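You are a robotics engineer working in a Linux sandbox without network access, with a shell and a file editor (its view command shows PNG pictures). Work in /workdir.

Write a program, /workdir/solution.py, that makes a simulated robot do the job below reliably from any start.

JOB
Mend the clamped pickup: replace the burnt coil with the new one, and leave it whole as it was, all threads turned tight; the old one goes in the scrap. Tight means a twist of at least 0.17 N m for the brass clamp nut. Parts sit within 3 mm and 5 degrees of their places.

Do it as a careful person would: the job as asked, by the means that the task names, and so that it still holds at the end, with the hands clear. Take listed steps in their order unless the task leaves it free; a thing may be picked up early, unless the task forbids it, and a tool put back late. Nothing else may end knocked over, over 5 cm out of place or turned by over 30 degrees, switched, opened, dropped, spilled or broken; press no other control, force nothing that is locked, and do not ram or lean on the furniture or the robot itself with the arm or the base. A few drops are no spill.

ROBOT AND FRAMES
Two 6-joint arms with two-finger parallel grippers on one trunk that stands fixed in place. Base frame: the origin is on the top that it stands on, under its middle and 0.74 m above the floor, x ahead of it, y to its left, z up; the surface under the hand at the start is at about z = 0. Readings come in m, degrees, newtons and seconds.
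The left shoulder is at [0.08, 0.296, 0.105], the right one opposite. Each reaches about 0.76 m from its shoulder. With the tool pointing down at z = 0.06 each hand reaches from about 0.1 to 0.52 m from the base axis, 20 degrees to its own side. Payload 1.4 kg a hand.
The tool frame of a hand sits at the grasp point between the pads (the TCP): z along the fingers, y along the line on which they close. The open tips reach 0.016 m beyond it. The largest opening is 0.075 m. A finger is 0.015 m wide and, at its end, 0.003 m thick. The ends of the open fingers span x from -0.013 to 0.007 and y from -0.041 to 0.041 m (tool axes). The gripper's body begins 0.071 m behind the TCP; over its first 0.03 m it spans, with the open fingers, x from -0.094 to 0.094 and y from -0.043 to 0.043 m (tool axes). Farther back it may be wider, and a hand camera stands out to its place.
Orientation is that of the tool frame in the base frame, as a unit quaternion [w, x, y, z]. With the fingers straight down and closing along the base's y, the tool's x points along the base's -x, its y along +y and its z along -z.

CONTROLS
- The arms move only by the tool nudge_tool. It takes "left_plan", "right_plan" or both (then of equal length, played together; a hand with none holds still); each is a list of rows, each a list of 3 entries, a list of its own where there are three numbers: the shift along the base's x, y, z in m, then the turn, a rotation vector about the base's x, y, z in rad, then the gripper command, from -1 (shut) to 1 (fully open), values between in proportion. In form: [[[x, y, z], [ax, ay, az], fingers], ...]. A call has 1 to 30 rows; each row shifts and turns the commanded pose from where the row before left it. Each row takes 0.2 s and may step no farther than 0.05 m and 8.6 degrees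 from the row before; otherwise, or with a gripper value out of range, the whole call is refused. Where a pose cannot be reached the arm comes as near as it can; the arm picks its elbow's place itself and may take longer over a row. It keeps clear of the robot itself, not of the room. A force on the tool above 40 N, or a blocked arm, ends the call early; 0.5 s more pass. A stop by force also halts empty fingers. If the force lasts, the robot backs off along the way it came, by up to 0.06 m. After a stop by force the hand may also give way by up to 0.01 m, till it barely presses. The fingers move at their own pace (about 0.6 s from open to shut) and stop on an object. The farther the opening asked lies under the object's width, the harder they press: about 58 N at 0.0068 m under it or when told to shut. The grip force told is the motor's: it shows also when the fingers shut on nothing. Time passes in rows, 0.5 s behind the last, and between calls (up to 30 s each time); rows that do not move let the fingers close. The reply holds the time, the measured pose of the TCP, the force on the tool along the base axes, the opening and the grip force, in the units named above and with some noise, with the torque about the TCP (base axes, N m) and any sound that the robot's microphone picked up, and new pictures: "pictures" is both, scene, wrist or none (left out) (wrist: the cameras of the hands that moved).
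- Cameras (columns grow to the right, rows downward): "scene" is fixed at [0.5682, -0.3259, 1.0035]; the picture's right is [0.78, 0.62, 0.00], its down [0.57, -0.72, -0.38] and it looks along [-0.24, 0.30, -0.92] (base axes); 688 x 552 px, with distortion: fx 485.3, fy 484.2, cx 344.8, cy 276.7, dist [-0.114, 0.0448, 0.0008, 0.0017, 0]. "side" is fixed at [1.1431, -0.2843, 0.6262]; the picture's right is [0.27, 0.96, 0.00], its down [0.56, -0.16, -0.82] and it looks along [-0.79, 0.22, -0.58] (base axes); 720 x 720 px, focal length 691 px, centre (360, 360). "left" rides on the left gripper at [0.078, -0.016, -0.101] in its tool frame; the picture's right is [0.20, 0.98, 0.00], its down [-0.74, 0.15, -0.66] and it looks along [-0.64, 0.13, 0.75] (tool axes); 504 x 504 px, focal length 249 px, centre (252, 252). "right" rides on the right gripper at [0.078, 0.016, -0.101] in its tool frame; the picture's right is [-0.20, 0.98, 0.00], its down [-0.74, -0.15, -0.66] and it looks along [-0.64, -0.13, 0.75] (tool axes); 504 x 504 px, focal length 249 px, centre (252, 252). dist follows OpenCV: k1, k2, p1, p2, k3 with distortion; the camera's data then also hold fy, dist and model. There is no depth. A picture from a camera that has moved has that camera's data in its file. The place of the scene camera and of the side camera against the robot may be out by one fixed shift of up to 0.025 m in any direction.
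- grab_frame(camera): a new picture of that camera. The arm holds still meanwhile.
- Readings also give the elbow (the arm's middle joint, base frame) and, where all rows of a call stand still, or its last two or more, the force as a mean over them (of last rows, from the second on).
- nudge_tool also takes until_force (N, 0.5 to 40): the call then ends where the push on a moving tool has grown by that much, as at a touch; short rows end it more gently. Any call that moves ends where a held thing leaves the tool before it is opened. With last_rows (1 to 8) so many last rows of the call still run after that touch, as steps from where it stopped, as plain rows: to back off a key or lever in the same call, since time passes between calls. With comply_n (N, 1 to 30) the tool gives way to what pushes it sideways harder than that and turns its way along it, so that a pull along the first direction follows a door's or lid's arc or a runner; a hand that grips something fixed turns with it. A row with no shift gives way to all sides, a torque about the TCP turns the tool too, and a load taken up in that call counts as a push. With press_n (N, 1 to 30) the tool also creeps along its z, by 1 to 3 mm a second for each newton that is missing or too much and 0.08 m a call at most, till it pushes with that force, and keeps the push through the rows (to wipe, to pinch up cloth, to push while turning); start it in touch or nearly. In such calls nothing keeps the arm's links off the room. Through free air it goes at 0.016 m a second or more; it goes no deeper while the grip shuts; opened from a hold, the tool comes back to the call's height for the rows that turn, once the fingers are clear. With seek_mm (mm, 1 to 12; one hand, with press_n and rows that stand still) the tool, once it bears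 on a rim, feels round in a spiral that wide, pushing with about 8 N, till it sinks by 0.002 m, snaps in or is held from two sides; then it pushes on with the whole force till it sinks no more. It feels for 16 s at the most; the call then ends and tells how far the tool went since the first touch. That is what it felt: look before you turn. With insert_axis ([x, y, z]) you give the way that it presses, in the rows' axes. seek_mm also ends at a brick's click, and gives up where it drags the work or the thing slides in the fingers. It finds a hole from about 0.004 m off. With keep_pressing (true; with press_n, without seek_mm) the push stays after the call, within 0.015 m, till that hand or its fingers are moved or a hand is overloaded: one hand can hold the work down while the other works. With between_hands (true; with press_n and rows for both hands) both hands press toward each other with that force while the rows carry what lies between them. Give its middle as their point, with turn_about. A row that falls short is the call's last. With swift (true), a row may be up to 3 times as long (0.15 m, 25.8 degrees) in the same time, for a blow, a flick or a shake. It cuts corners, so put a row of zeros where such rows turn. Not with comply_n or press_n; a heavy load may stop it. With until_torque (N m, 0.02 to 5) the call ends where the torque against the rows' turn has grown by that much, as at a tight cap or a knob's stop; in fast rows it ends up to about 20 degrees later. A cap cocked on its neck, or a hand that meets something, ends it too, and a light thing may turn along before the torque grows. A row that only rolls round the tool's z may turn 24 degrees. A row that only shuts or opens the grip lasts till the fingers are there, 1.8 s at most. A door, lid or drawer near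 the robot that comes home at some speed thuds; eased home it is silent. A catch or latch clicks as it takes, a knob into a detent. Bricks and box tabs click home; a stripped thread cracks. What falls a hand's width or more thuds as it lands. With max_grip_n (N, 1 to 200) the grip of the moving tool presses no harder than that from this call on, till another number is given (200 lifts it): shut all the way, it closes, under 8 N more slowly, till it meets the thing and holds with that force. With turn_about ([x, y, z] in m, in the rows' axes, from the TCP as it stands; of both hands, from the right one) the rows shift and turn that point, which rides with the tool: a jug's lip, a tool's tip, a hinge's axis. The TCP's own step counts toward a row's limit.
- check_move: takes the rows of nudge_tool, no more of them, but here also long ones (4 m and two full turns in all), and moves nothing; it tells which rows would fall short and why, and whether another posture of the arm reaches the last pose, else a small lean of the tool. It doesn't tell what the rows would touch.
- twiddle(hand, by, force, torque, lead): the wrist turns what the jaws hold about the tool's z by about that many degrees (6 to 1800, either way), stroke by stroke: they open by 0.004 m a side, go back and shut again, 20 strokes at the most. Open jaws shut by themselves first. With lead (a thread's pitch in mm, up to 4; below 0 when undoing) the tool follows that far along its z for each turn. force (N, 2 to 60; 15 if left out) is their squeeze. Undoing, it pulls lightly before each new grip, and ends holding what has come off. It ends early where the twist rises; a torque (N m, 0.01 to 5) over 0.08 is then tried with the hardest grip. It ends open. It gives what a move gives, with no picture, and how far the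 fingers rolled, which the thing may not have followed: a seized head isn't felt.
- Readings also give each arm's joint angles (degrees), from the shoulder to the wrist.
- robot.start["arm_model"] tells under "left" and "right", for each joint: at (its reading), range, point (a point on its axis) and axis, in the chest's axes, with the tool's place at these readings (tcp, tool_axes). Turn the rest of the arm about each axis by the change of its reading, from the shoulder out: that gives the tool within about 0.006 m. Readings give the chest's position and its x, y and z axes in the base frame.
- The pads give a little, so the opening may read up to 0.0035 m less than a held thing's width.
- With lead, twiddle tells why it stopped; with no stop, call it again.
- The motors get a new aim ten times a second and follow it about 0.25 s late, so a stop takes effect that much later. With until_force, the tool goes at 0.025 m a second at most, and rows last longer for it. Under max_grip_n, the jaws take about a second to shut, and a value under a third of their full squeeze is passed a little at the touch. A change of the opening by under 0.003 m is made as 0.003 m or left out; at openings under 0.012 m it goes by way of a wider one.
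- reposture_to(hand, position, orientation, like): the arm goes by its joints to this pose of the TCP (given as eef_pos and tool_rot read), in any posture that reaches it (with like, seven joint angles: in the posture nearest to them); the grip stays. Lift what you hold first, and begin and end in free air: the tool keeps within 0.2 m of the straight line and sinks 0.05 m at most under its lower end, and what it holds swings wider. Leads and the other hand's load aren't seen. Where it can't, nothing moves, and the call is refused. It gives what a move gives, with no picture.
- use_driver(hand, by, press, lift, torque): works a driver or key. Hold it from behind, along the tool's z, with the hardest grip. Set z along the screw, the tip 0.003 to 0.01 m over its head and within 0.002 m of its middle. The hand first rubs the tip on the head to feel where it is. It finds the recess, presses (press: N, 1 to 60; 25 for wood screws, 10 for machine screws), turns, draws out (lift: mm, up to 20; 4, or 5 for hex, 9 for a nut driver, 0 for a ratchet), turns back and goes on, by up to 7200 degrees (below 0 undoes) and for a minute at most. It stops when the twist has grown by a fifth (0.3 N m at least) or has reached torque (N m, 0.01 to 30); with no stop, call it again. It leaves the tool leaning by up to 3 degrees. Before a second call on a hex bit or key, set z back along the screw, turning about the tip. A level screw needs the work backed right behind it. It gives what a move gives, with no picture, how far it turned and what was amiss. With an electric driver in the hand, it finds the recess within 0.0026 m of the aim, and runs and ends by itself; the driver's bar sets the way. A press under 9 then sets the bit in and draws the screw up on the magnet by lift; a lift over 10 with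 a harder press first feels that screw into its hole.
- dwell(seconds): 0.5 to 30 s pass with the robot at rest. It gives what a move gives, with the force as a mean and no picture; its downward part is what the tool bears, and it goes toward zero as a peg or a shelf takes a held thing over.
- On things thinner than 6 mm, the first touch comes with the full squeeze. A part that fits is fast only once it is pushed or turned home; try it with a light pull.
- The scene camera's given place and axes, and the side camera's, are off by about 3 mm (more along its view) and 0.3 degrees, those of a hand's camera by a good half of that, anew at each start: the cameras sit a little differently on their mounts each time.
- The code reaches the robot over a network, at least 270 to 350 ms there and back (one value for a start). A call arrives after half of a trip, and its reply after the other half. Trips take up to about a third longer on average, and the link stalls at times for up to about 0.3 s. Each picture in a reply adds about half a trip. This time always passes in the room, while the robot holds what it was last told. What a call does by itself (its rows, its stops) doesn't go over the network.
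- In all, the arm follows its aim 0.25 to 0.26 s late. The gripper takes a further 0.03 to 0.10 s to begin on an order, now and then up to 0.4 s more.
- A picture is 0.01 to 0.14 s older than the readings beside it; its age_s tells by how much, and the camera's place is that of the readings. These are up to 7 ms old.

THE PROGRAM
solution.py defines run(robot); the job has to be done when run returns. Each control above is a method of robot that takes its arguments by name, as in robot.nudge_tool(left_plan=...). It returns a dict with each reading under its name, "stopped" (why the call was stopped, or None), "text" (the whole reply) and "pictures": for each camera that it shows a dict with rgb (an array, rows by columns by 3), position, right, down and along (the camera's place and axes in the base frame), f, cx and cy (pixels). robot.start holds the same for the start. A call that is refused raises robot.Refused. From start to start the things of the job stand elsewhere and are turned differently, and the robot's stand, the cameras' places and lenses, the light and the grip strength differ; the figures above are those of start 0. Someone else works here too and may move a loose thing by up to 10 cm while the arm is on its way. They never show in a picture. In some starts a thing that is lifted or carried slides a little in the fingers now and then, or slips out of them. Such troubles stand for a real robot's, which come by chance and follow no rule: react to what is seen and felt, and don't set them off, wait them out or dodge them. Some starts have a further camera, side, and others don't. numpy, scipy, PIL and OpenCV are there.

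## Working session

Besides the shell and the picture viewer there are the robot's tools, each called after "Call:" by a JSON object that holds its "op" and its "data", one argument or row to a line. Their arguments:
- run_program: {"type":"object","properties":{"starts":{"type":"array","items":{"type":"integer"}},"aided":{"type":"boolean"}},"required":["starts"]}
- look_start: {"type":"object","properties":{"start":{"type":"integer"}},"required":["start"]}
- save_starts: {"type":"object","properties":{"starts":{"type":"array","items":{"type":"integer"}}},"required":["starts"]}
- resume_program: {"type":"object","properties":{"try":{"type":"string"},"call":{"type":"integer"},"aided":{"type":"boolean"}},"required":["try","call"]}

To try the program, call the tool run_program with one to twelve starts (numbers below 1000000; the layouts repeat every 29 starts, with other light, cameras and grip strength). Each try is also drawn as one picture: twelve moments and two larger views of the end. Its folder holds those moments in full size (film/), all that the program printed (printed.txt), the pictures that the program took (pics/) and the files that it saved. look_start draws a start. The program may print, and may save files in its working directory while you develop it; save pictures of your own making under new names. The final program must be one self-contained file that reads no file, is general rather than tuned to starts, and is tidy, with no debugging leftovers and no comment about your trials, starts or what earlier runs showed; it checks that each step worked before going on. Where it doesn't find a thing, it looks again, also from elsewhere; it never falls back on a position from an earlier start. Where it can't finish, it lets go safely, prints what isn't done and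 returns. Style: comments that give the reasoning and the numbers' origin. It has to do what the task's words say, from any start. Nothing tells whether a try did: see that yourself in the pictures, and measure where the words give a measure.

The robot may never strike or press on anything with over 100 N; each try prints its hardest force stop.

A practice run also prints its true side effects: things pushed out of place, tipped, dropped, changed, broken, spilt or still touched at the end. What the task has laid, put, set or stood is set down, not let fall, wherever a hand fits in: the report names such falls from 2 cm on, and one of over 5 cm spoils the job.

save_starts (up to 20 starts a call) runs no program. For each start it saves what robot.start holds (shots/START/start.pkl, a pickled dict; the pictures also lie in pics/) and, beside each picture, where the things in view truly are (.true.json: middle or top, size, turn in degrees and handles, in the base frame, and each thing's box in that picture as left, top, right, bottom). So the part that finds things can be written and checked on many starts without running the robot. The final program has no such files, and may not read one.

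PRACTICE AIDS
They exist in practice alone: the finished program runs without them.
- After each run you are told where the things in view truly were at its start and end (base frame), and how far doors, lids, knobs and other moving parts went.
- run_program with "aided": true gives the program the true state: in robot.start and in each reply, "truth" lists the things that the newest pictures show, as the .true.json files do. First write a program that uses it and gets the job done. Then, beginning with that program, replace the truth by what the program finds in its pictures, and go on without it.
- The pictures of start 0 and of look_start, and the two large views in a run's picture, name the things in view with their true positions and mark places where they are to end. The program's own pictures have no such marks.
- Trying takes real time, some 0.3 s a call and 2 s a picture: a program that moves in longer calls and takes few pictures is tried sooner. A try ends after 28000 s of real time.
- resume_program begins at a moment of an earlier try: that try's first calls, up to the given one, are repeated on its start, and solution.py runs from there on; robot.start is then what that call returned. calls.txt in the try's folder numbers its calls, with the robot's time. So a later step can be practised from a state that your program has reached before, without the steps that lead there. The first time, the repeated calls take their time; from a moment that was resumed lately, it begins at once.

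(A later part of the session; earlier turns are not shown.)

```bash
cd /workdir && sed -n '/off burnt/,$p' runs/012_start17/log.txt | cut -c1-330 | grep -v "settle\|open<" | head -70
```

```text
=== state 325 off burnt coil
[327] travel<take<fetch t=732.7 r p=[401.4 -43.2  69.6] F=[3.1, 1.8, 0.8] M=[-0.02, 0.01, 0.02] w=0.0524 j7=84.1
   [328] see new coil 0.75 at [398.6 -52.2   8.4] yaw 124.5 tilt 2.9
   [331] see new coil 0.97 at [396.7 -51.6  13.8] yaw 124.8 tilt 0.5
[335] shut<take<fetch t=746.8 r p=[402.7 -50.1  31.2] F=[0.6, 0.0, 2.2] M=[-0.02, 0.05, -0.01] w=0.0293 j7=-83.6
[336] lift<take<fetch t=748.6 r p=[403.4 -50.1  43. ] F=[0.5, -0.4, -1.5] M=[0.03, 0.0, -0.02] w=0.0293 j7=-83.7
   [337] held new coil 0.95 at [397.1 -52.8  24.8] yaw 124.8 tilt 0.3
[339] travel<put_on<run t=754.9 r p=[ 263.  -172.7   99.9] F=[-1.6, 0.4, 0.8] M=[0.01, 0.01, 0.0] w=0.0293 j7=48.4
   [340] held new coil 0.97 at [ 258.6 -172.8   81.7] yaw -24.5 tilt 0.9
   [340] see jig 0.94 at [ 260.2 -174.6   -0.7] yaw 155.0 tilt 0.7
      error [-1.3  0.9 57.5 -0.7  0.2  0.5]
   [345] held new coil 0.95 at [ 261.2 -174.2   41.2] yaw -24.9 tilt 1.1
   [345] see jig 0.94 at [ 259.4 -173.2   -0.5] yaw 155.2 tilt 0.7
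      error [ 2.5 -0.  16.7 -0.4 -0.4 -0.2]
   [350] held new coil 0.98 at [ 258.7 -172.6   40.1] yaw -24.6 tilt 0.8
   [350] see jig 0.93 at [ 259.4 -173.1   -0.3] yaw 155.2 tilt 0.7
      error [-0.4  0.4 15.4 -0.2 -0.1  0.2]
   [355] held new coil 0.97 at [ 258.3 -172.6   41.3] yaw -24.7 tilt 0.5
   [355] see jig 0.91 at [ 259.5 -173.3   -0.2] yaw 155.2 tilt 0.7
      error [-0.9  0.3 16.4 -0.   0.2  0.1]
   [359] held new coil 0.92 at [ 259.3 -173.3   40.7] yaw -24.5 tilt 1.0
   [359] see jig 0.94 at [ 259.8 -173.2   -0.3] yaw 155.1 tilt 0.9
      error [ 0.2 -0.1 16.  -0.  -0.2  0.4]
[360] touch_down<put_on<run t=778.5 r p=[ 263.1 -172.8   45.6] F=[-0.6, -0.7, -1.8] M=[-0.01, 0.0, 0.02] w=0.0293 j7=48.0 stopped in row 6 (right hand): the force on the tool changed by as much as was asked; the commanded pose now lies on the row's line, as far along as the tool got
   [361] held new coil 0.95 at [ 258.2 -172.6   27.8] yaw -24.5 tilt 0.8
   [361] see jig 0.89 at [ 259.5 -173.1    0. ] yaw 155.3 tilt 0.6
      error [-1.1  0.1  2.8 -0.1  1.2  0.2]
   [366] held new coil 0.96 at [ 259.6 -173.5   40.6] yaw -24.7 tilt 0.7
   [366] see jig 0.91 at [ 259.8 -173.4   -0.3] yaw 155.2 tilt 0.7
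      error [ 0.3  0.1 15.9 -0.2 -0.1  0.1]
[367] touch_down<put_on<run t=786.5 r p=[ 262.9 -173.8   45.7] F=[-1.9, -1.4, -1.3] M=[-0.01, -0.02, -0.02] w=0.0293 j7=48.6 stopped in row 6 (right hand): the force on the tool changed by as much as was asked; the commanded pose now lies on the row's line, as far along as the tool got
   [368] held new coil 0.91 at [ 258.3 -173.8   27.7] yaw -24.6 tilt 0.5
   [368] see jig 0.86 at [ 259.6 -173.5   -0.3] yaw 155.1 tilt 0.6
      error [-0.8 -0.6  3.  -0.1  1.   0.2]
   [373] held new coil 0.90 at [ 258.4 -174.3   40.4] yaw -24.9 tilt 0.9
   [373] see jig 0.91 at [ 259.5 -173.3   -0.4] yaw 155.1 tilt 0.8
      error [-0.1 -1.1 15.8  0.1 -0.1 -0. ]
   [376] held new coil 0.91 at [ 259.1 -173.1   40.7] yaw -24.8 tilt 0.8
   [376] see jig 0.89 at [ 259.4 -173.4   -0.4] yaw 155.3 tilt 0.5
      error [-0.1  0.4 16.   0.2 -0.2 -0. ]
[377] touch_down<put_on<run t=797.8 r p=[ 262.7 -173.1   45.2] F=[0.5, 0.0, -0.3] M=[-0.03, 0.02, 0.02] w=0.0293 j7=49.3 stopped in row 6 (right hand): the force on the tool changed by as much as was asked; the commanded pose now lies on the row's line, as far along as the tool got
   [378] held new coil 0.94 at [ 258.2 -173.1   27.4] yaw -24.9 tilt 0.7
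   [378] see jig 0.84 at [ 259.7 -173.5   -0.2] yaw 155.1 tilt 0.6
      error [-1.4 -0.1  2.6  0.1  1.  -0. ]
   [383] held new coil 0.94 at [ 259.4 -173.8   40.1] yaw -24.9 tilt 0.9
   [383] see jig 0.89 at [ 259.5 -173.4   -0.4] yaw 155.2 tilt 0.5
      error [ 0.4 -0.2 15.5  0.1 -0.3 -0.1]
[384] touch_down<put_on<run t=806.0 r p=[ 262.5 -173.7   45. ] F=[2.1, 1.8, -0.3] M=[-0.01, 0.04, 0.03] w=0.0293 j7=49.6 stopped in row 6 (right hand): the force on the tool changed by as much as was asked; the commanded pose now lies on the row's line, as far along as the tool got
   [385] held new coil 0.95 at [ 257.9 -173.7   27.4] yaw -24.8 tilt 0.9
   [385] see jig 0.90 at [ 259.5 -173.5   -0.5] yaw 155.2 tilt 0.6
      error [-1.  -0.7  2.9  0.3  1.3 -0.1]
```

```bash
cd /workdir; ls; wc -l src/*; cat src/a_head.py src/b_geometry.py src/c_things.py
```

```text
__pycache__
ba.py
cal.pkl
col.py
dev.py
dev2.py
fing.py
fing2.py
fing3.py
fing4.py
geo.py
kin0.py
lay.py
lay2.py
lib.py
mont.py
ortho.py
pics
runs
shots
show.py
solution.py
src
start0
t1.py
t2.py
t3.py
t4.py
v
   11 src/a_head.py
  186 src/b_geometry.py
   88 src/c_things.py
  162 src/d_vision.py
  232 src/e_arm.py
  516 src/f_job.py
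 1195 total
"""Replace the burnt coil of the clamped pickup."""

import re
from functools import cached_property

import cv2
import numpy as np
from scipy.optimize import least_squares
from scipy.spatial.transform import Rotation


# ---------------------------------------------------------------- frames
# Poses are 4 x 4 matrices, lengths are in metres, and angles are in degrees unless
# they belong to a rotation vector.

inv, norm = np.linalg.inv, np.linalg.norm
UP = np.array([0.0, 0.0, 1.0])


def rotation(vector):
    return Rotation.from_rotvec(vector).as_matrix()


def rotation_vector(matrix):
    return Rotation.from_matrix(matrix[:3, :3]).as_rotvec()


def frame(place=(0, 0, 0), axes=None):
    pose = np.eye(4)
    pose[:3, 3] = place
    if axes is not None:
        pose[:3, :3] = axes
    return pose


def level(x=0.0, y=0.0, z=0.0, yaw=0.0):
    return frame((x, y, z), rotation(UP * np.radians(yaw)))


def lifted(pose, height):
    return level(z=height) @ pose


def moved(pose, points):
    return np.asarray(points) @ pose[:3, :3].T + pose[:3, 3]


def twist(six):
    return frame(six[:3], rotation(six[3:]))


def untwist(pose):
    return np.r_[pose[:3, 3], rotation_vector(pose)]


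def yaw_of(pose):
    return np.degrees(np.arctan2(pose[1, 0], pose[0, 0]))


def tilt_of(pose):
    return np.degrees(np.arccos(np.clip(pose[2, 2], -1, 1)))


def wrapped(angle, period=360):
    return (angle + period / 2) % period - period / 2


def spread(across, height, tilt, yaw):
    """Standard deviations of a pose in its own axes, from millimetres and degrees."""
    return np.r_[np.ones(2) * across / 1000, height / 1000, np.radians(np.r_[np.ones(2) * tilt, yaw])]


def steps(reach, step):
    return np.arange(-(reach // step), reach // step + 1) * step


def grid(*axes):
    return np.stack(np.meshgrid(*axes, indexing="ij"), axis=-1)


# ---------------------------------------------------------------- shapes

class Block:
    """An upright prism with a rounded rectangle for its outline; a flat mark if it has no height.

    `edges` names the edges that show well in pictures: (t)op rim, (b)ottom rim, (s)ides.
    """

    def __init__(self, length, width, corner, bottom, top, x=0.0, y=0.0, fillet=0.0, edges="tb"):
        self.bottom, self.top, self.fillet, self.edges = bottom, top, fillet, edges
        self.centre, self.size = np.array([x, y]), np.array([length, width])
        half = self.size / 2 - corner
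        points, normals = [], []
        for quarter, signs in enumerate(((1, 1), (-1, 1), (-1, -1), (1, -1))):
            count = max(3, round(corner / 0.001)) if corner else 0
            for angle in (quarter + (np.arange(count) + 0.5) / max(count, 1)) * np.pi / 2:
                normals.append(np.array([np.cos(angle), np.sin(angle)]))
                points.append(half * signs + corner * normals[-1])
            normal = np.array(((0, 1), (-1, 0), (0, -1), (1, 0))[quarter], float)
            side = 2 * half[quarter % 2]
            count = round(side / 0.002)
            for along in (np.arange(count) + 0.5) / max(count, 1) * side:
                normals.append(normal)
                points.append(half * signs + corner * normal + along * np.array([-normal[1], normal[0]]))
        self.points = np.c_[np.array(points) + self.centre, np.zeros(len(points))]
        self.normals = np.c_[np.array(normals), np.zeros(len(points))]
        angles = np.arange(16) * np.pi / 8
        around = np.c_[np.cos(angles), np.sin(angles)]
        self.planes = np.r_[np.c_[around, np.zeros(16)], [UP, -UP]]
        self.offsets = np.r_[abs(around) @ half + corner + around @ self.centre, top, -bottom]

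    def outline(self, eye):
        """Points on the edges that face the eye, and the edges' directions there."""
        facing = np.sum((eye - self.points) * self.normals, axis=1) > 0
        tangents = np.cross(UP, self.normals)
        points, directions = [np.zeros((0, 3))], [np.zeros((0, 3))]
        if "t" in self.edges:
            # A rounded rim shows where the ray grazes it, or half way round on the near side.
            core = self.points + self.top * UP - self.fillet * (self.normals + UP)
            out = np.where(facing[:, None], self.normals + UP, np.cross(tangents, eye - core))
            points.append(core + self.fillet * out / norm(out, axis=1, keepdims=True))
            directions.append(tangents)
        if "b" in self.edges:
            points.append(self.points[facing] + self.bottom * UP)
            directions.append(-tangents[facing])
        if "s" in self.edges:
            radius, away = self.size[0] / 2, eye[:2] - self.centre
            heights = np.arange(self.bottom + 0.002, self.top - 0.001, 0.002)
            for sign in (-1, 1) if norm(away) > 2 * radius else ():
                angle = np.arctan2(away[1], away[0]) + sign * np.arccos(radius / norm(away))
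                flank = self.centre + radius * np.array([np.cos(angle), np.sin(angle)])
                points.append(np.c_[np.tile(flank, (len(heights), 1)), heights])
                directions.append(np.tile(-sign * UP, (len(heights), 1)))
        return np.vstack(points), np.vstack(directions)

    def hides(self, eye, points, margin):
        """Which of the points lie behind this block, grown by `margin`."""
        if self.top == self.bottom:
            return np.zeros(len(points), bool)
        slope = (points - eye) @ self.planes.T
        reach = (self.offsets + margin - self.planes @ eye) / np.where(slope == 0, 1e-12, slope)
        return np.where(slope < 0, reach, 0).max(axis=1) < np.where(slope >= 0, reach, 1).min(axis=1)


class Wire:
    """A chain of straight edges that hides nothing."""

    def __init__(self, corners):
        pairs = list(zip(corners[:-1], corners[1:]))
        pieces = [np.linspace(a, b, 3 + int(norm(b - a) / 0.002))[1:-1] for a, b in pairs]
        self.points = np.vstack(pieces)
        self.directions = np.vstack([np.tile((b - a) / norm(b - a), (len(piece), 1))
                                     for (a, b), piece in zip(pairs, pieces)])

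    def outline(self, eye):
        return self.points, self.directions

    def hides(self, eye, points, margin):
        return np.zeros(len(points), bool)


class Placed:
    """A block set at a pose."""

    def __init__(self, block, pose):
        self.block, self.pose, self.back = block, pose, inv(pose)

    def outline(self, eye):
        points, directions = self.block.outline(moved(self.back, eye))
        return moved(self.pose, points), directions @ self.pose[:3, :3].T

    def hides(self, eye, points, margin):
        return self.block.hides(moved(self.back, eye), moved(self.back, points), margin)


def placed(shape, pose):
    return [Placed(block, pose) for block in shape]


def disc(diameter, bottom, top=None, x=0.0, edges="t", fillet=0.0):
    return Block(diameter, diameter, diameter / 2, bottom, bottom if top is None else top, x, 0.0, fillet, edges)


def outline_of(shape, pose, eye, others=()):
    """The edge points of a shape, in its own frame, that neither it nor the other blocks hide."""
    own_eye = moved(inv(pose), eye)
    pieces = [block.outline(own_eye) for block in shape]
    points, directions = (np.vstack(arrays) for arrays in zip(*pieces))
    owner = np.repeat(np.arange(len(shape)), [len(piece[0]) for piece in pieces])
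    hidden = np.zeros(len(points), bool)
    for index, block in enumerate(shape):
        hidden |= block.hides(own_eye, points, -0.0005) & (owner != index)
    for block in others:
        hidden |= block.hides(eye, moved(pose, points), 0.0005)
    return points[~hidden], directions[~hidden]


# ---------------------------------------------------------------- the things of the job
# Sizes are those of the parts as the hand cameras show them. Each shape has its origin
# under its middle and its length along x.

STUD_X, STUD_TOP = 0.062, 0.066
PIN_X, PIN_TOP = 0.025, 0.037
BOARD_TOP, TRAY_FLOOR, TRAY_RIM = 0.009, 0.004, 0.025
PITCH = 0.001  # rise of a nut in one turn
THREAD_LENGTH = 0.006  # a nut that has risen so far is free


# Colours are tests on View.colours, in which the mat is (0, 0, 1).
def mat(red, blue, light):
    return (np.hypot(red, blue) < 0.075) & (light > 0.4) & (light < 1.6)


def board(red, blue, light):
    return (abs(red - 0.5) < 0.17) & (abs(blue - 0.08) < 0.06) & (light > 0.5)


def not_bench(red, blue, light):
    return ~mat(red, blue, light) & ~board(red, blue, light)


def orange(red, blue, light):
    return (red > np.where(light > 1.35, 0.27, 0.45)) & (blue < -0.04 - 0.12 * red) & (blue > -red)


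def scorched(red, blue, light):
    return (red > 0.06) & (red < 0.6) & (abs(blue + 0.02) < 0.15) & (light < 0.8)


def cream(red, blue, light):
    return (abs(red - 0.14) < 0.1) & (abs(blue + 0.06) < 0.17) & (light > 1.15)


def blue_paint(red, blue, light):
    return blue - red > 0.15


def brass(red, blue, light):
    return (blue < -0.25) & (red < -blue)


def red_plastic(red, blue, light):
    return (red > 0.68) & (abs(blue) < 0.13)


class Thing:
    """A thing of the job and what is believed about it.

    `seat` is its place in the jig's frame, and `entry` how far over that it first meets
    the pins, the coil or the studs.
    """

    def __init__(self, name, shape, colour, seat=(0, 0, 0), entry=0.0):
        self.name, self.shape, self.colour = name, shape, colour
        self.seat, self.entry = frame(seat), entry
        self.length, self.width = shape[0].size
        self.height = shape[0].top
        self.round = self.length == self.width
        self.pose = None

    def top_face(self):
        return grid(steps(0.4 * self.length, 0.003), steps(0.35 * self.width, 0.003), self.height).reshape(-1, 3)

    def corners(self):
        return grid([-self.length / 2, self.length / 2], [-self.width / 2, self.width / 2],
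                    [0, self.height]).reshape(-1, 3)


def pole_marks(height):
    return [disc(0.0047, height, x=0.01 * (index - 2.5)) for index in range(6)]


# The jig's sides mirror the mat, so only its top rim is of use.
JIG = [Block(0.1591, 0.0689, 0, 0, 0.018, fillet=0.001, edges="t"),
       *(disc(0.005, 0.018, STUD_TOP, x, "ts") for x in (-STUD_X, STUD_X))]
MAGNETS = [Block(0.0884, 0.0157, 0, 0.018, 0.025, y=y, edges="t") for y in (-0.0116, 0.0116)]
PINS = [disc(0.0033, 0.025, PIN_TOP, x, "ts") for x in (-PIN_X, PIN_X)]
COIL = [Block(0.079, 0.030, 0.015, 0, 0.013), *pole_marks(0.013)]
COVER = [Block(0.088, 0.038, 0.0062, 0, 0.0174, fillet=0.0003), *pole_marks(0.0174)]
BAR = [Block(0.148, 0.0218, 0.0053, 0.0004, 0.0102, fillet=0.0007),
       *(disc(0.008, 0.0102, x=x) for x in (-STUD_X, STUD_X))]
NUT = [disc(0.0244, 0.0002, 0.0123, edges="tb", fillet=0.0006), disc(0.006, 0.0123)]
TRAY = [Block(0.150, 0.110, 0.012, 0, TRAY_RIM)]
```

```bash
cd /workdir; cat src/d_vision.py
```

```text
# ---------------------------------------------------------------- seeing

EDGE_DIRECTIONS = 12
STRONG_EDGE = 12.0  # grey levels a pixel; the grain and the mat's mottle stay under about 8


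def camera_pose(picture):
    left, _, right = np.linalg.svd(np.array([picture["right"], picture["down"], picture["along"]], float).T)
    return frame(picture["position"], left @ right)


class View:
    """A picture with the pose that its camera is believed to have had."""

    def __init__(self, picture, pose):
        self.image, self.pose = picture["rgb"].astype(np.float32), pose
        self.focal = np.array([picture["f"], picture.get("fy", picture["f"])])
        self.centre = np.array([picture["cx"], picture["cy"]]) - 0.5
        self.distortion = picture.get("dist")
        self.clear = np.pad(np.ones(np.array(self.image.shape[:2]) - 6, np.uint8), 3)

    def pixels(self, points):
        local = moved(inv(self.pose), points)
        flat = np.clip(local[..., :2] / np.maximum(local[..., 2:], 1e-3), -1.5, 1.5)
        if self.distortion is not None:
            k1, k2, p1, p2, k3 = self.distortion
            x, y = flat[..., :1], flat[..., 1:]
            r = x * x + y * y
            skew = [2 * p1 * x * y + p2 * (r + 2 * x * x), p1 * (r + 2 * y * y) + 2 * p2 * x * y]
            flat = flat * (1 + r * (k1 + r * (k2 + r * k3))) + np.concatenate(skew, axis=-1)
        return flat * self.focal + self.centre

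    def cells(self, points):
        """Row and column of each point; what is out of the picture falls on its blanked border."""
        pixels = np.clip(np.rint(self.pixels(points)), 0, np.array(self.clear.shape[::-1]) - 1).astype(int)
        return pixels[..., 1], pixels[..., 0]

    def blank(self, polygon):
        corners = np.rint(self.pixels(polygon)).astype(np.int32)
        cv2.fillPoly(self.clear, [corners], 0)
        cv2.polylines(self.clear, [corners], True, 0, 7)

    def trace(self, pose, points, directions):
        """Pixels of edge points, with the edges' unit normals there."""
        pixels = self.pixels(moved(pose, points))
        along = self.pixels(moved(pose, points + 1e-4 * directions)) - pixels
        return pixels, along[:, ::-1] * [-1, 1] / (norm(along, axis=1, keepdims=True) + 1e-12)

    def nearest_edges(self, pixels, normals, reach):
        """Distance along each normal to the likeliest edge within `reach` pixels, and its strength."""
        offsets = steps(reach + 1, 0.5)
        line = pixels[:, None] + offsets[:, None] * normals[:, None]
        profile = 0
        for side in (-1, 0, 1):
            places = (line + side * (normals[:, ::-1] * [1, -1])[:, None]).astype(np.float32)
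            profile += cv2.remap(self.image, places, None, cv2.INTER_CUBIC, borderMode=cv2.BORDER_REPLICATE) / 3
        slope = norm(profile[:, 2:] - profile[:, :-2], axis=2)
        before, here, after, offsets = slope[:, :-2], slope[:, 1:-1], slope[:, 2:], offsets[2:-2]
        merit = (here >= before) * (here > after) * np.minimum(here, 80) ** 0.7 * np.exp(-(offsets / reach) ** 2)
        best = np.arange(len(pixels)), merit.argmax(axis=1)
        bend = np.minimum(before[best] - 2 * here[best] + after[best], -1e-6)
        found = merit[best] > 0
        return (offsets[best[1]] + 0.25 * (before[best] - after[best]) / bend) * found, here[best] * found

    @cached_property
    def edge_maps(self):
        """For each direction, how surely an edge with that normal passes near each pixel."""
        smooth = cv2.GaussianBlur(self.image, (0, 0), 1)
        right, down = cv2.Sobel(smooth, -1, 1, 0) / 8, cv2.Sobel(smooth, -1, 0, 1) / 8
        angles = np.arange(EDGE_DIRECTIONS, dtype=np.float32) * np.pi / EDGE_DIRECTIONS
        maps = np.array([norm(right * np.cos(angle) + down * np.sin(angle), axis=2) for angle in angles])
        maps = np.clip((maps - 2) / 10, 0, 1) * (maps / (maps.max(axis=0) + 1e-6)) ** 8
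        maps = np.array([cv2.GaussianBlur(cv2.dilate(one, np.ones((3, 3))), (0, 0), 1.5) for one in maps])
        return np.where(self.clear, maps, 0.25)

    @cached_property
    def colours(self):
        """Log of red and of blue over green, and the brightness, each against the green mat's."""
        image = cv2.GaussianBlur(self.image, (0, 0), 0.8) + 4
        red, blue = np.log(image[..., 0] / image[..., 1]), np.log(image[..., 2] / image[..., 1])
        light = image.max(axis=2)
        # Colour casts run from blue to yellow, so they leave the sum of the two nearly alone.
        mat = (red + blue < -0.11) & (abs(red - blue) < 0.22) & (red < -0.02) & (light > 50)
        if mat.sum() < 2000:
            return red + 0.11, blue + 0.09, light / 130
        return red - np.median(red[mat]), blue - np.median(blue[mat]), light / np.median(light[mat])

    def share(self, colour, points):
        """Whether each point has the colour (1 or 0); not a number where it is out of sight."""
        cells = self.cells(points)
        return np.where(self.clear[cells], colour(*(layer[cells] for layer in self.colours)), np.nan)


def likely_poses(view, shape, guess, doubt, others=(), count=4):
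    """Try a grid of poses within two standard deviations and keep those with most edges in place."""
    pixel = norm(guess[:3, 3] - view.pose[:3, 3]) / view.focal[0]
    step = max(3 * pixel, doubt[:2].min() / 9)
    shifts = grid(*map(steps, 2 * doubt[:3], (step, step, 2 * step))).reshape(-1, 3) @ guess[:3, :3].T
    turns = grid(*map(steps, 2 * doubt[3:], np.radians((7, 5, 3.5)))).reshape(-1, 3)
    points, directions = outline_of(shape, guess, view.pose[:3, 3], others)
    found = []
    for turn in turns if len(points) else ():
        pose = guess @ frame(axes=rotation(turn))
        if norm(turn) > 0.3:
            points, directions = outline_of(shape, pose, view.pose[:3, 3], others)
        few = slice(None, None, 1 + len(points) // 100)
        _, normals = view.trace(pose, points[few], directions[few])
        bins = np.rint(np.arctan2(normals[:, 1], normals[:, 0]) / np.pi * EDGE_DIRECTIONS).astype(int)
        rows, columns = view.cells(moved(pose, points[few]) + shifts[:, None])
        merit = view.edge_maps[bins % EDGE_DIRECTIONS, rows, columns].mean(axis=1)
        found.append((merit.max(), frame(shifts[merit.argmax()]) @ pose))
    return [pose for _, pose in sorted(found, key=lambda pair: -pair[0])[:count]]


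def fit(view, shape, start, guess, doubt, others=(), reaches=(6, 4, 3, 2, 1.5, 1.5)):
    """Pull a shape's edges onto the picture's; returns the pose and the share of edges that match."""
    pose = start
    for reach in reaches:
        points, directions = outline_of(shape, pose, view.pose[:3, 3], others)
        seen = view.clear[view.cells(moved(pose, points))] > 0
        if seen.sum() < max(15, 0.25 * len(points)):
            return pose, 0.0
        points = points[seen]
        pixels, normals = view.trace(pose, points, directions[seen])
        gaps, strength = view.nearest_edges(pixels, normals, reach)
        slopes = np.stack([np.sum((view.pixels(moved(pose @ twist(1e-5 * axis), points)) - pixels) * normals, axis=1)
                           for axis in np.eye(6)], axis=1) / 1e-5
        strayed, change = untwist(inv(guess) @ pose), np.zeros(6)
        for _ in range(6):
            weights = np.clip((strength - 8) / 30, 0, 1) / (1 + ((gaps - slopes @ change) / (0.3 * reach)) ** 2) ** 2
            change = np.linalg.solve(slopes.T * weights @ slopes + np.diag(doubt ** -2.0),
                                     slopes.T @ (weights * gaps) - strayed / doubt ** 2)
        pose = pose @ twist(change)
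    return pose, np.mean((abs(gaps - slopes @ change) < 1) & (strength > STRONG_EDGE))


def locate(view, shape, guess, doubt, others=()):
    starts = [guess] + likely_poses(view, shape, guess, doubt, others)
    return max((fit(view, shape, start, guess, doubt, others) for start in starts), key=lambda pair: pair[1])


def patches(view, thing, low, high, count=3):
    """Level poses between two corners where a patch of the thing's size and colour lies on the bench."""
    cell, ring = 0.004, 0.014
    points = grid(np.arange(low[0], high[0], cell), np.arange(low[1], high[1], cell), thing.height)[:, :, 0]
    foreign = np.nan_to_num(view.share(not_bench, points), nan=0.5).astype(np.float32)
    own = np.nan_to_num(view.share(thing.colour, points), nan=0.2).astype(np.float32)
    window = grid(*[steps(thing.length / 2 + 2 * ring, cell)] * 2, 0)[:, :, 0]
    yaws, merits = np.arange(0, 1 if thing.round else 180, 7.5), []
    for yaw in yaws:
        outside = (abs(moved(level(yaw=-yaw), window))[..., :2] - [thing.length / 2, thing.width / 2]).max(axis=2)
        box, border = outside < 0, (outside > cell) & (outside < cell + ring)
        merits.append(cv2.filter2D(0.6 * own + 0.4 * foreign, -1, box / box.sum())
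                      - cv2.filter2D(0.4 * own + 0.3 * foreign, -1, border / border.sum()))
    best, merit, found = np.argmax(merits, axis=0), np.max(merits, axis=0), []
    for _ in range(count):
        index = np.unravel_index(merit.argmax(), merit.shape)
        found.append((level(*points[index][:2], 0, yaws[best[index]]), merit[index]))
        merit[norm(points - points[index], axis=2) < 0.6 * thing.length] = -1
    return found
```

```bash
cd /workdir; cat src/e_arm.py
```

```text
# ---------------------------------------------------------------- an arm

FULL_OPENING, FULL_GRIP = 0.075, 200
TIP = 0.016  # how far the fingertips reach beyond the TCP
ROW_TURN = np.radians(8.3)  # just under the limit for a row
DOWN = frame(axes=np.diag([-1.0, 1.0, -1.0]))

# Corners of a shut finger's outline in the tool frame: inner edge (0, 1), tip (2), outer edge (3),
# and where that ends on the finger nearer to the camera (4) and on the farther one (5).
FINGER = np.array([[-48.6, 3.0, -27.7], [-12.5, 0.8, 12.3], [4.0, 4.1, 16.8],
                   [4.1, 8.8, -10.1], [6.4, 24.1, -51.9], [0.6, 27.9, -44.1]]) / 1000
BODY_ROW = 345  # the gripper's body fills a hand picture from this row down


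def hand_points(opening):
    """Points in the tool frame that outline the fingers and the gripper's body."""
    half = opening / 2
    finger = np.r_[np.linspace([-0.013, half + 0.003, TIP], [-0.072, half + 0.02, -0.055], 10),
                   np.linspace([0.007, half + 0.004, TIP], [0.005, half + 0.009, -0.01], 4),
                   np.linspace([0.005, half + 0.009, -0.01], [0.008, half + 0.028, -0.05], 6)]
    body = grid(np.linspace(-0.094, 0.094, 11), [-0.043, 0, 0.043], [-0.071, -0.1]).reshape(-1, 3)
    return np.r_[finger, finger * [1, -1, 1], body]


class Mishap(Exception):
    """A step did not work out; it may be tried again."""


class Arm:
    """One arm with its gripper and camera.

    The joints read a few degrees off. `offsets` holds the estimate of that, and all poses
    that go in and out of this class are corrected by it.
    """

    def __init__(self, robot, side):
        self.robot, self.side, self.reply = robot, side, robot.start
        model = robot.start["arm_model"][side]
        chest = frame(robot.start["chest position"], np.transpose(robot.start["chest axes"]))
        self.moving = np.ptp(model["range"], axis=1) > 0
        axes = np.array(model["axis"])[self.moving] @ chest[:3, :3].T
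        self.axes = axes / norm(axes, axis=1, keepdims=True)
        self.pivots = moved(chest, model["point"])[self.moving]
        self.rest = np.array(model["at"])[self.moving]
        self.rest_pose = chest @ frame(model["tcp"], rotation(rotation_vector(np.transpose(model["tool_axes"]))))
        self.limits = np.array(model["range"])[self.moving].T
        self.limits[0, 2] = 20  # the elbow is straight at 14 degrees, and must not snap through
        self.offsets = np.zeros(6)
        self.tilt_doubt = 3.0
        self.mount = inv(self.read_pose) @ camera_pose(robot.start["pictures"][side])
        self.mount_checks = []
        self.aim = self.read_pose
        self.opening = self.reading("gripper_width")
        self.home = self.angles
        self.held = self.grasp = None  # the thing in the fingers and its pose in the tool frame

    def reading(self, name):
        return self.reply[f"{self.side}_{name}"]

    @property
    def angles(self):
        return np.array(self.reading("joint angles"))[self.moving]

    @property
    def read_pose(self):
        return frame(self.reading("eef_pos"), Rotation.from_quat(np.roll(self.reading("tool_rot"), -1)).as_matrix())

    @property
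    def pose(self):
        return self.corrected(self.read_pose, self.angles, self.offsets)

    def corrected(self, read_pose, angles, offsets):
        (plain, true), _ = self.forward(np.array([angles, angles + offsets]))
        return true @ inv(plain) @ read_pose

    def forward(self, angles):
        """Tool poses and their Jacobians for rows of joint angles."""
        poses = np.tile(np.eye(4), (len(angles), 1, 1))
        link, axes, pivots = poses.copy(), [], []
        for axis, pivot, turn in zip(self.axes, self.pivots, np.radians(angles - self.rest).T):
            axes.append(poses[:, :3, :3] @ axis)
            pivots.append(poses[:, :3, :3] @ pivot + poses[:, :3, 3])
            link[:, :3, :3] = rotation(turn[:, None] * axis)
            link[:, :3, 3] = pivot - link[:, :3, :3] @ pivot
            poses = poses @ link
        poses = poses @ self.rest_pose
        columns = [np.c_[np.cross(axis, poses[:, :3, 3] - pivot), axis] for axis, pivot in zip(axes, pivots)]
        return poses, np.stack(columns, axis=2)

    def solve(self, goals, margin=4.0, start=None):
        """Joint angles for tool poses, and whether each is reached `margin` degrees inside the limits."""
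        goals = np.asarray(goals)
        angles = np.tile(self.rest if start is None else start, (len(goals), 1))
        if start is None:
            away, at_rest = goals[:, :2, 3] - self.pivots[0, :2], self.rest_pose[:2, 3] - self.pivots[0, :2]
            bearing = np.degrees(np.arctan2(away[:, 1], away[:, 0]) - np.arctan2(at_rest[1], at_rest[0]))
            angles[:, 0] += bearing * self.axes[0, 2]
            angles[:, 4:] = 90, 0
        weights = np.repeat([1, 0.15], 3)  # a radian counts as much as the hand is long
        for _ in range(30):
            poses, slopes = self.forward(angles + self.offsets)
            turn = Rotation.from_matrix(goals[:, :3, :3] @ poses[:, :3, :3].transpose(0, 2, 1)).as_rotvec()
            error, slopes = np.c_[goals[:, :3, 3] - poses[:, :3, 3], turn] * weights, slopes * weights[:, None]
            if abs(error).max() < 2e-5:
                break
            across = slopes.transpose(0, 2, 1)
            change = np.degrees(np.linalg.solve(across @ slopes + 1e-4 * np.eye(6), across @ error[..., None])[..., 0])
            change /= np.maximum(1, abs(change).max(axis=1, keepdims=True) / 15)
            angles = np.clip(angles + change, self.limits[0] + margin, self.limits[1] - margin)
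        return angles, norm(error, axis=1) < 0.001

    def rows_to(self, goals, start, stride, swing=ROW_TURN):
        """Rows that lead the command from `start` through the goals, and the pose they end at."""
        angles, _ = self.solve(goals, 0, self.angles)
        plain, true = self.forward(angles)[0], self.forward(angles + self.offsets)[0]
        rows = []
        for pose in plain @ inv(true) @ np.asarray(goals):
            shift, turn = pose[:3, 3] - start[:3, 3], rotation_vector(pose @ inv(start))
            count = int(max(norm(shift) / stride, norm(turn) / swing)) + 1
            rows += [self.row(shift / count, turn / count)] * count
            start = pose
        return rows, start

    def row(self, shift=(0, 0, 0), turn=(0, 0, 0)):
        fingers = np.clip(2 * self.opening / FULL_OPENING - 1, -1, 1)
        return [[float(value) for value in shift], [float(value) for value in turn], float(fingers)]

    def play(self, rows, **options):
        """Run rows; returns whether they were cut short."""
        for first in range(0, len(rows), 30):
            self.reply = self.robot.nudge_tool(**{f"{self.side}_plan": rows[first:first + 30]}, **options)
            if self.reply["stopped"]:
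                self.aim = self.read_pose
                break
        if self.held and self.reading("gripper_width") < 0.3 * self.held.width:
            lost, self.held = self.held, None
            lost.pose = None
            raise Mishap(f"the {lost.name} slipped out of the fingers")
        return bool(self.reply["stopped"])

    def move(self, *goals, stride=0.03, bound=False, **options):
        """Move through the goals; returns whether the move was cut short.

        A free hand steps from where it is, which takes out the joints' lag. One that is `bound`
        by something fixed steps from its last command, so that the push does not build up.
        """
        rows, self.aim = self.rows_to(goals, self.aim if bound else self.read_pose, stride)
        return self.play(rows + [self.row()], **options)

    def settle(self, goal, within=0.0007):
        """Friction holds the joints off their aim, so step again by what is missing."""
        for _ in range(4):
            if self.move(goal, stride=0.015):
                raise Mishap(f"the {self.side} hand met something")
            if norm(goal[:3, 3] - self.pose[:3, 3]) < within:
                break

    def route(self, goal, height):
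        """Up to `height`, across on the joints' own arc, which keeps the roll in range, and down."""
        start = self.pose
        (end,), (reached,) = self.solve([goal], 0)
        if not reached:
            raise Mishap(f"the {self.side} arm cannot reach where it has to go")
        count = 2 + int(abs(end - self.angles).max() / 7)
        poses = self.forward(np.linspace(self.angles, end, count) + self.offsets)[0]
        poses[:, 2, 3] = np.linspace(max(start[2, 3], height), max(goal[2, 3], height), count)
        return [*poses[int(start[2, 3] > height):], goal]

    def is_clear(self, *goals):
        """The robot's own check of poses, which knows of its mast, its base and the other arm."""
        angles, _ = self.solve(goals[:1], 0)
        halfway = self.forward((angles + self.angles) / 2 + self.offsets)[0][0]  # keeps the roll's direction
        rows, _ = self.rows_to([lifted(halfway, 0.02), *goals], self.read_pose, np.inf, np.inf)
        verdict = self.robot.check_move(**{f"{self.side}_plan": rows}).get(f"{self.side} hand would fall short", "")
        return set(re.findall(r"\d+", verdict.split("(")[0])) <= {"1"}

    def travel(self, goal, height):
        if self.move(*self.route(goal, height), stride=0.035):
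            raise Mishap(f"the {self.side} hand was stopped on its way")

    def open(self, opening):
        self.opening, self.held = min(opening, FULL_OPENING), None
        self.play([self.row()] * 2)

    def shut(self, force):
        self.opening = 0.0
        self.play([self.row()] * 3, max_grip_n=force)
        return self.reading("gripper_width")

    def finger_outlines(self):
        """Both fingers' corners, the one on the camera's side first."""
        corners = FINGER + [0, self.reading("gripper_width") / 2, 0]
        near = np.sign(self.mount[1, 3])
        return corners[[0, 1, 2, 3, 4]] * [1, near, 1], corners[[0, 1, 2, 3, 5]] * [1, -near, 1]

    def look(self):
        picture = self.robot.grab_frame(camera=self.side)["pictures"][self.side]
        if len(self.mount_checks) < 5 and self.reading("gripper_width") > FULL_OPENING - 0.001:
            self.check_mount(View(picture, self.mount))
        pose = self.pose
        view = View(picture, pose @ self.mount)
        view.clear[BODY_ROW:] = 0
        for corners in self.finger_outlines():
            roots = [corners[4] + [0.005, 0, -0.025], corners[4] * [0, 1, 0] + [-0.07, 0, -0.07], [-0.07, corners[0, 1], -0.05]]
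            view.blank(moved(pose, np.r_[corners, roots]))
        return view

    def check_mount(self, view):
        """The camera sits a millimetre or two off its given place; the open fingers show where."""
        wires = [Wire(part) for corners in self.finger_outlines() for part in (corners[:2], corners[2:])]
        seen, match = fit(view, wires, np.eye(4), np.eye(4), spread(2, 2, 0.1, 0.1), reaches=(8, 6, 4, 3, 2, 1.5))
        if match > 0.75:
            self.mount_checks.append(self.mount[:3, 3] - seen[:3, 3])
            self.mount = frame(np.median(self.mount_checks, axis=0), self.mount[:3, :3])

    def calibrate(self, sightings):
        """Find the joint offsets with which all sightings show one level thing standing on the bench.

        A sighting is the read pose, the joint angles and the thing's pose in the tool frame.
        Backlash leaves about 1.2 mm and 0.5 degrees unexplained; offsets are about 2 degrees.
        """
        def misfit(values):
            errors = [untwist(inv(self.corrected(read_pose, angles, values[:6])) @ level(*values[6:8], 0, values[8]) @ inv(seen))
                      / spread(1.2, 1.2, 0.5, 0.5) for read_pose, angles, seen in sightings]
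            return np.concatenate(errors + [values[:6] / 2])

        first = sightings[0][0] @ sightings[0][2]
        values = least_squares(misfit, np.r_[self.offsets, first[:2, 3], yaw_of(first)], loss="soft_l1", f_scale=2).x
        self.offsets, self.tilt_doubt = values[:6], 1.5 if len(sightings) > 2 else 2.5
        return level(*values[6:8], 0, values[8])
```

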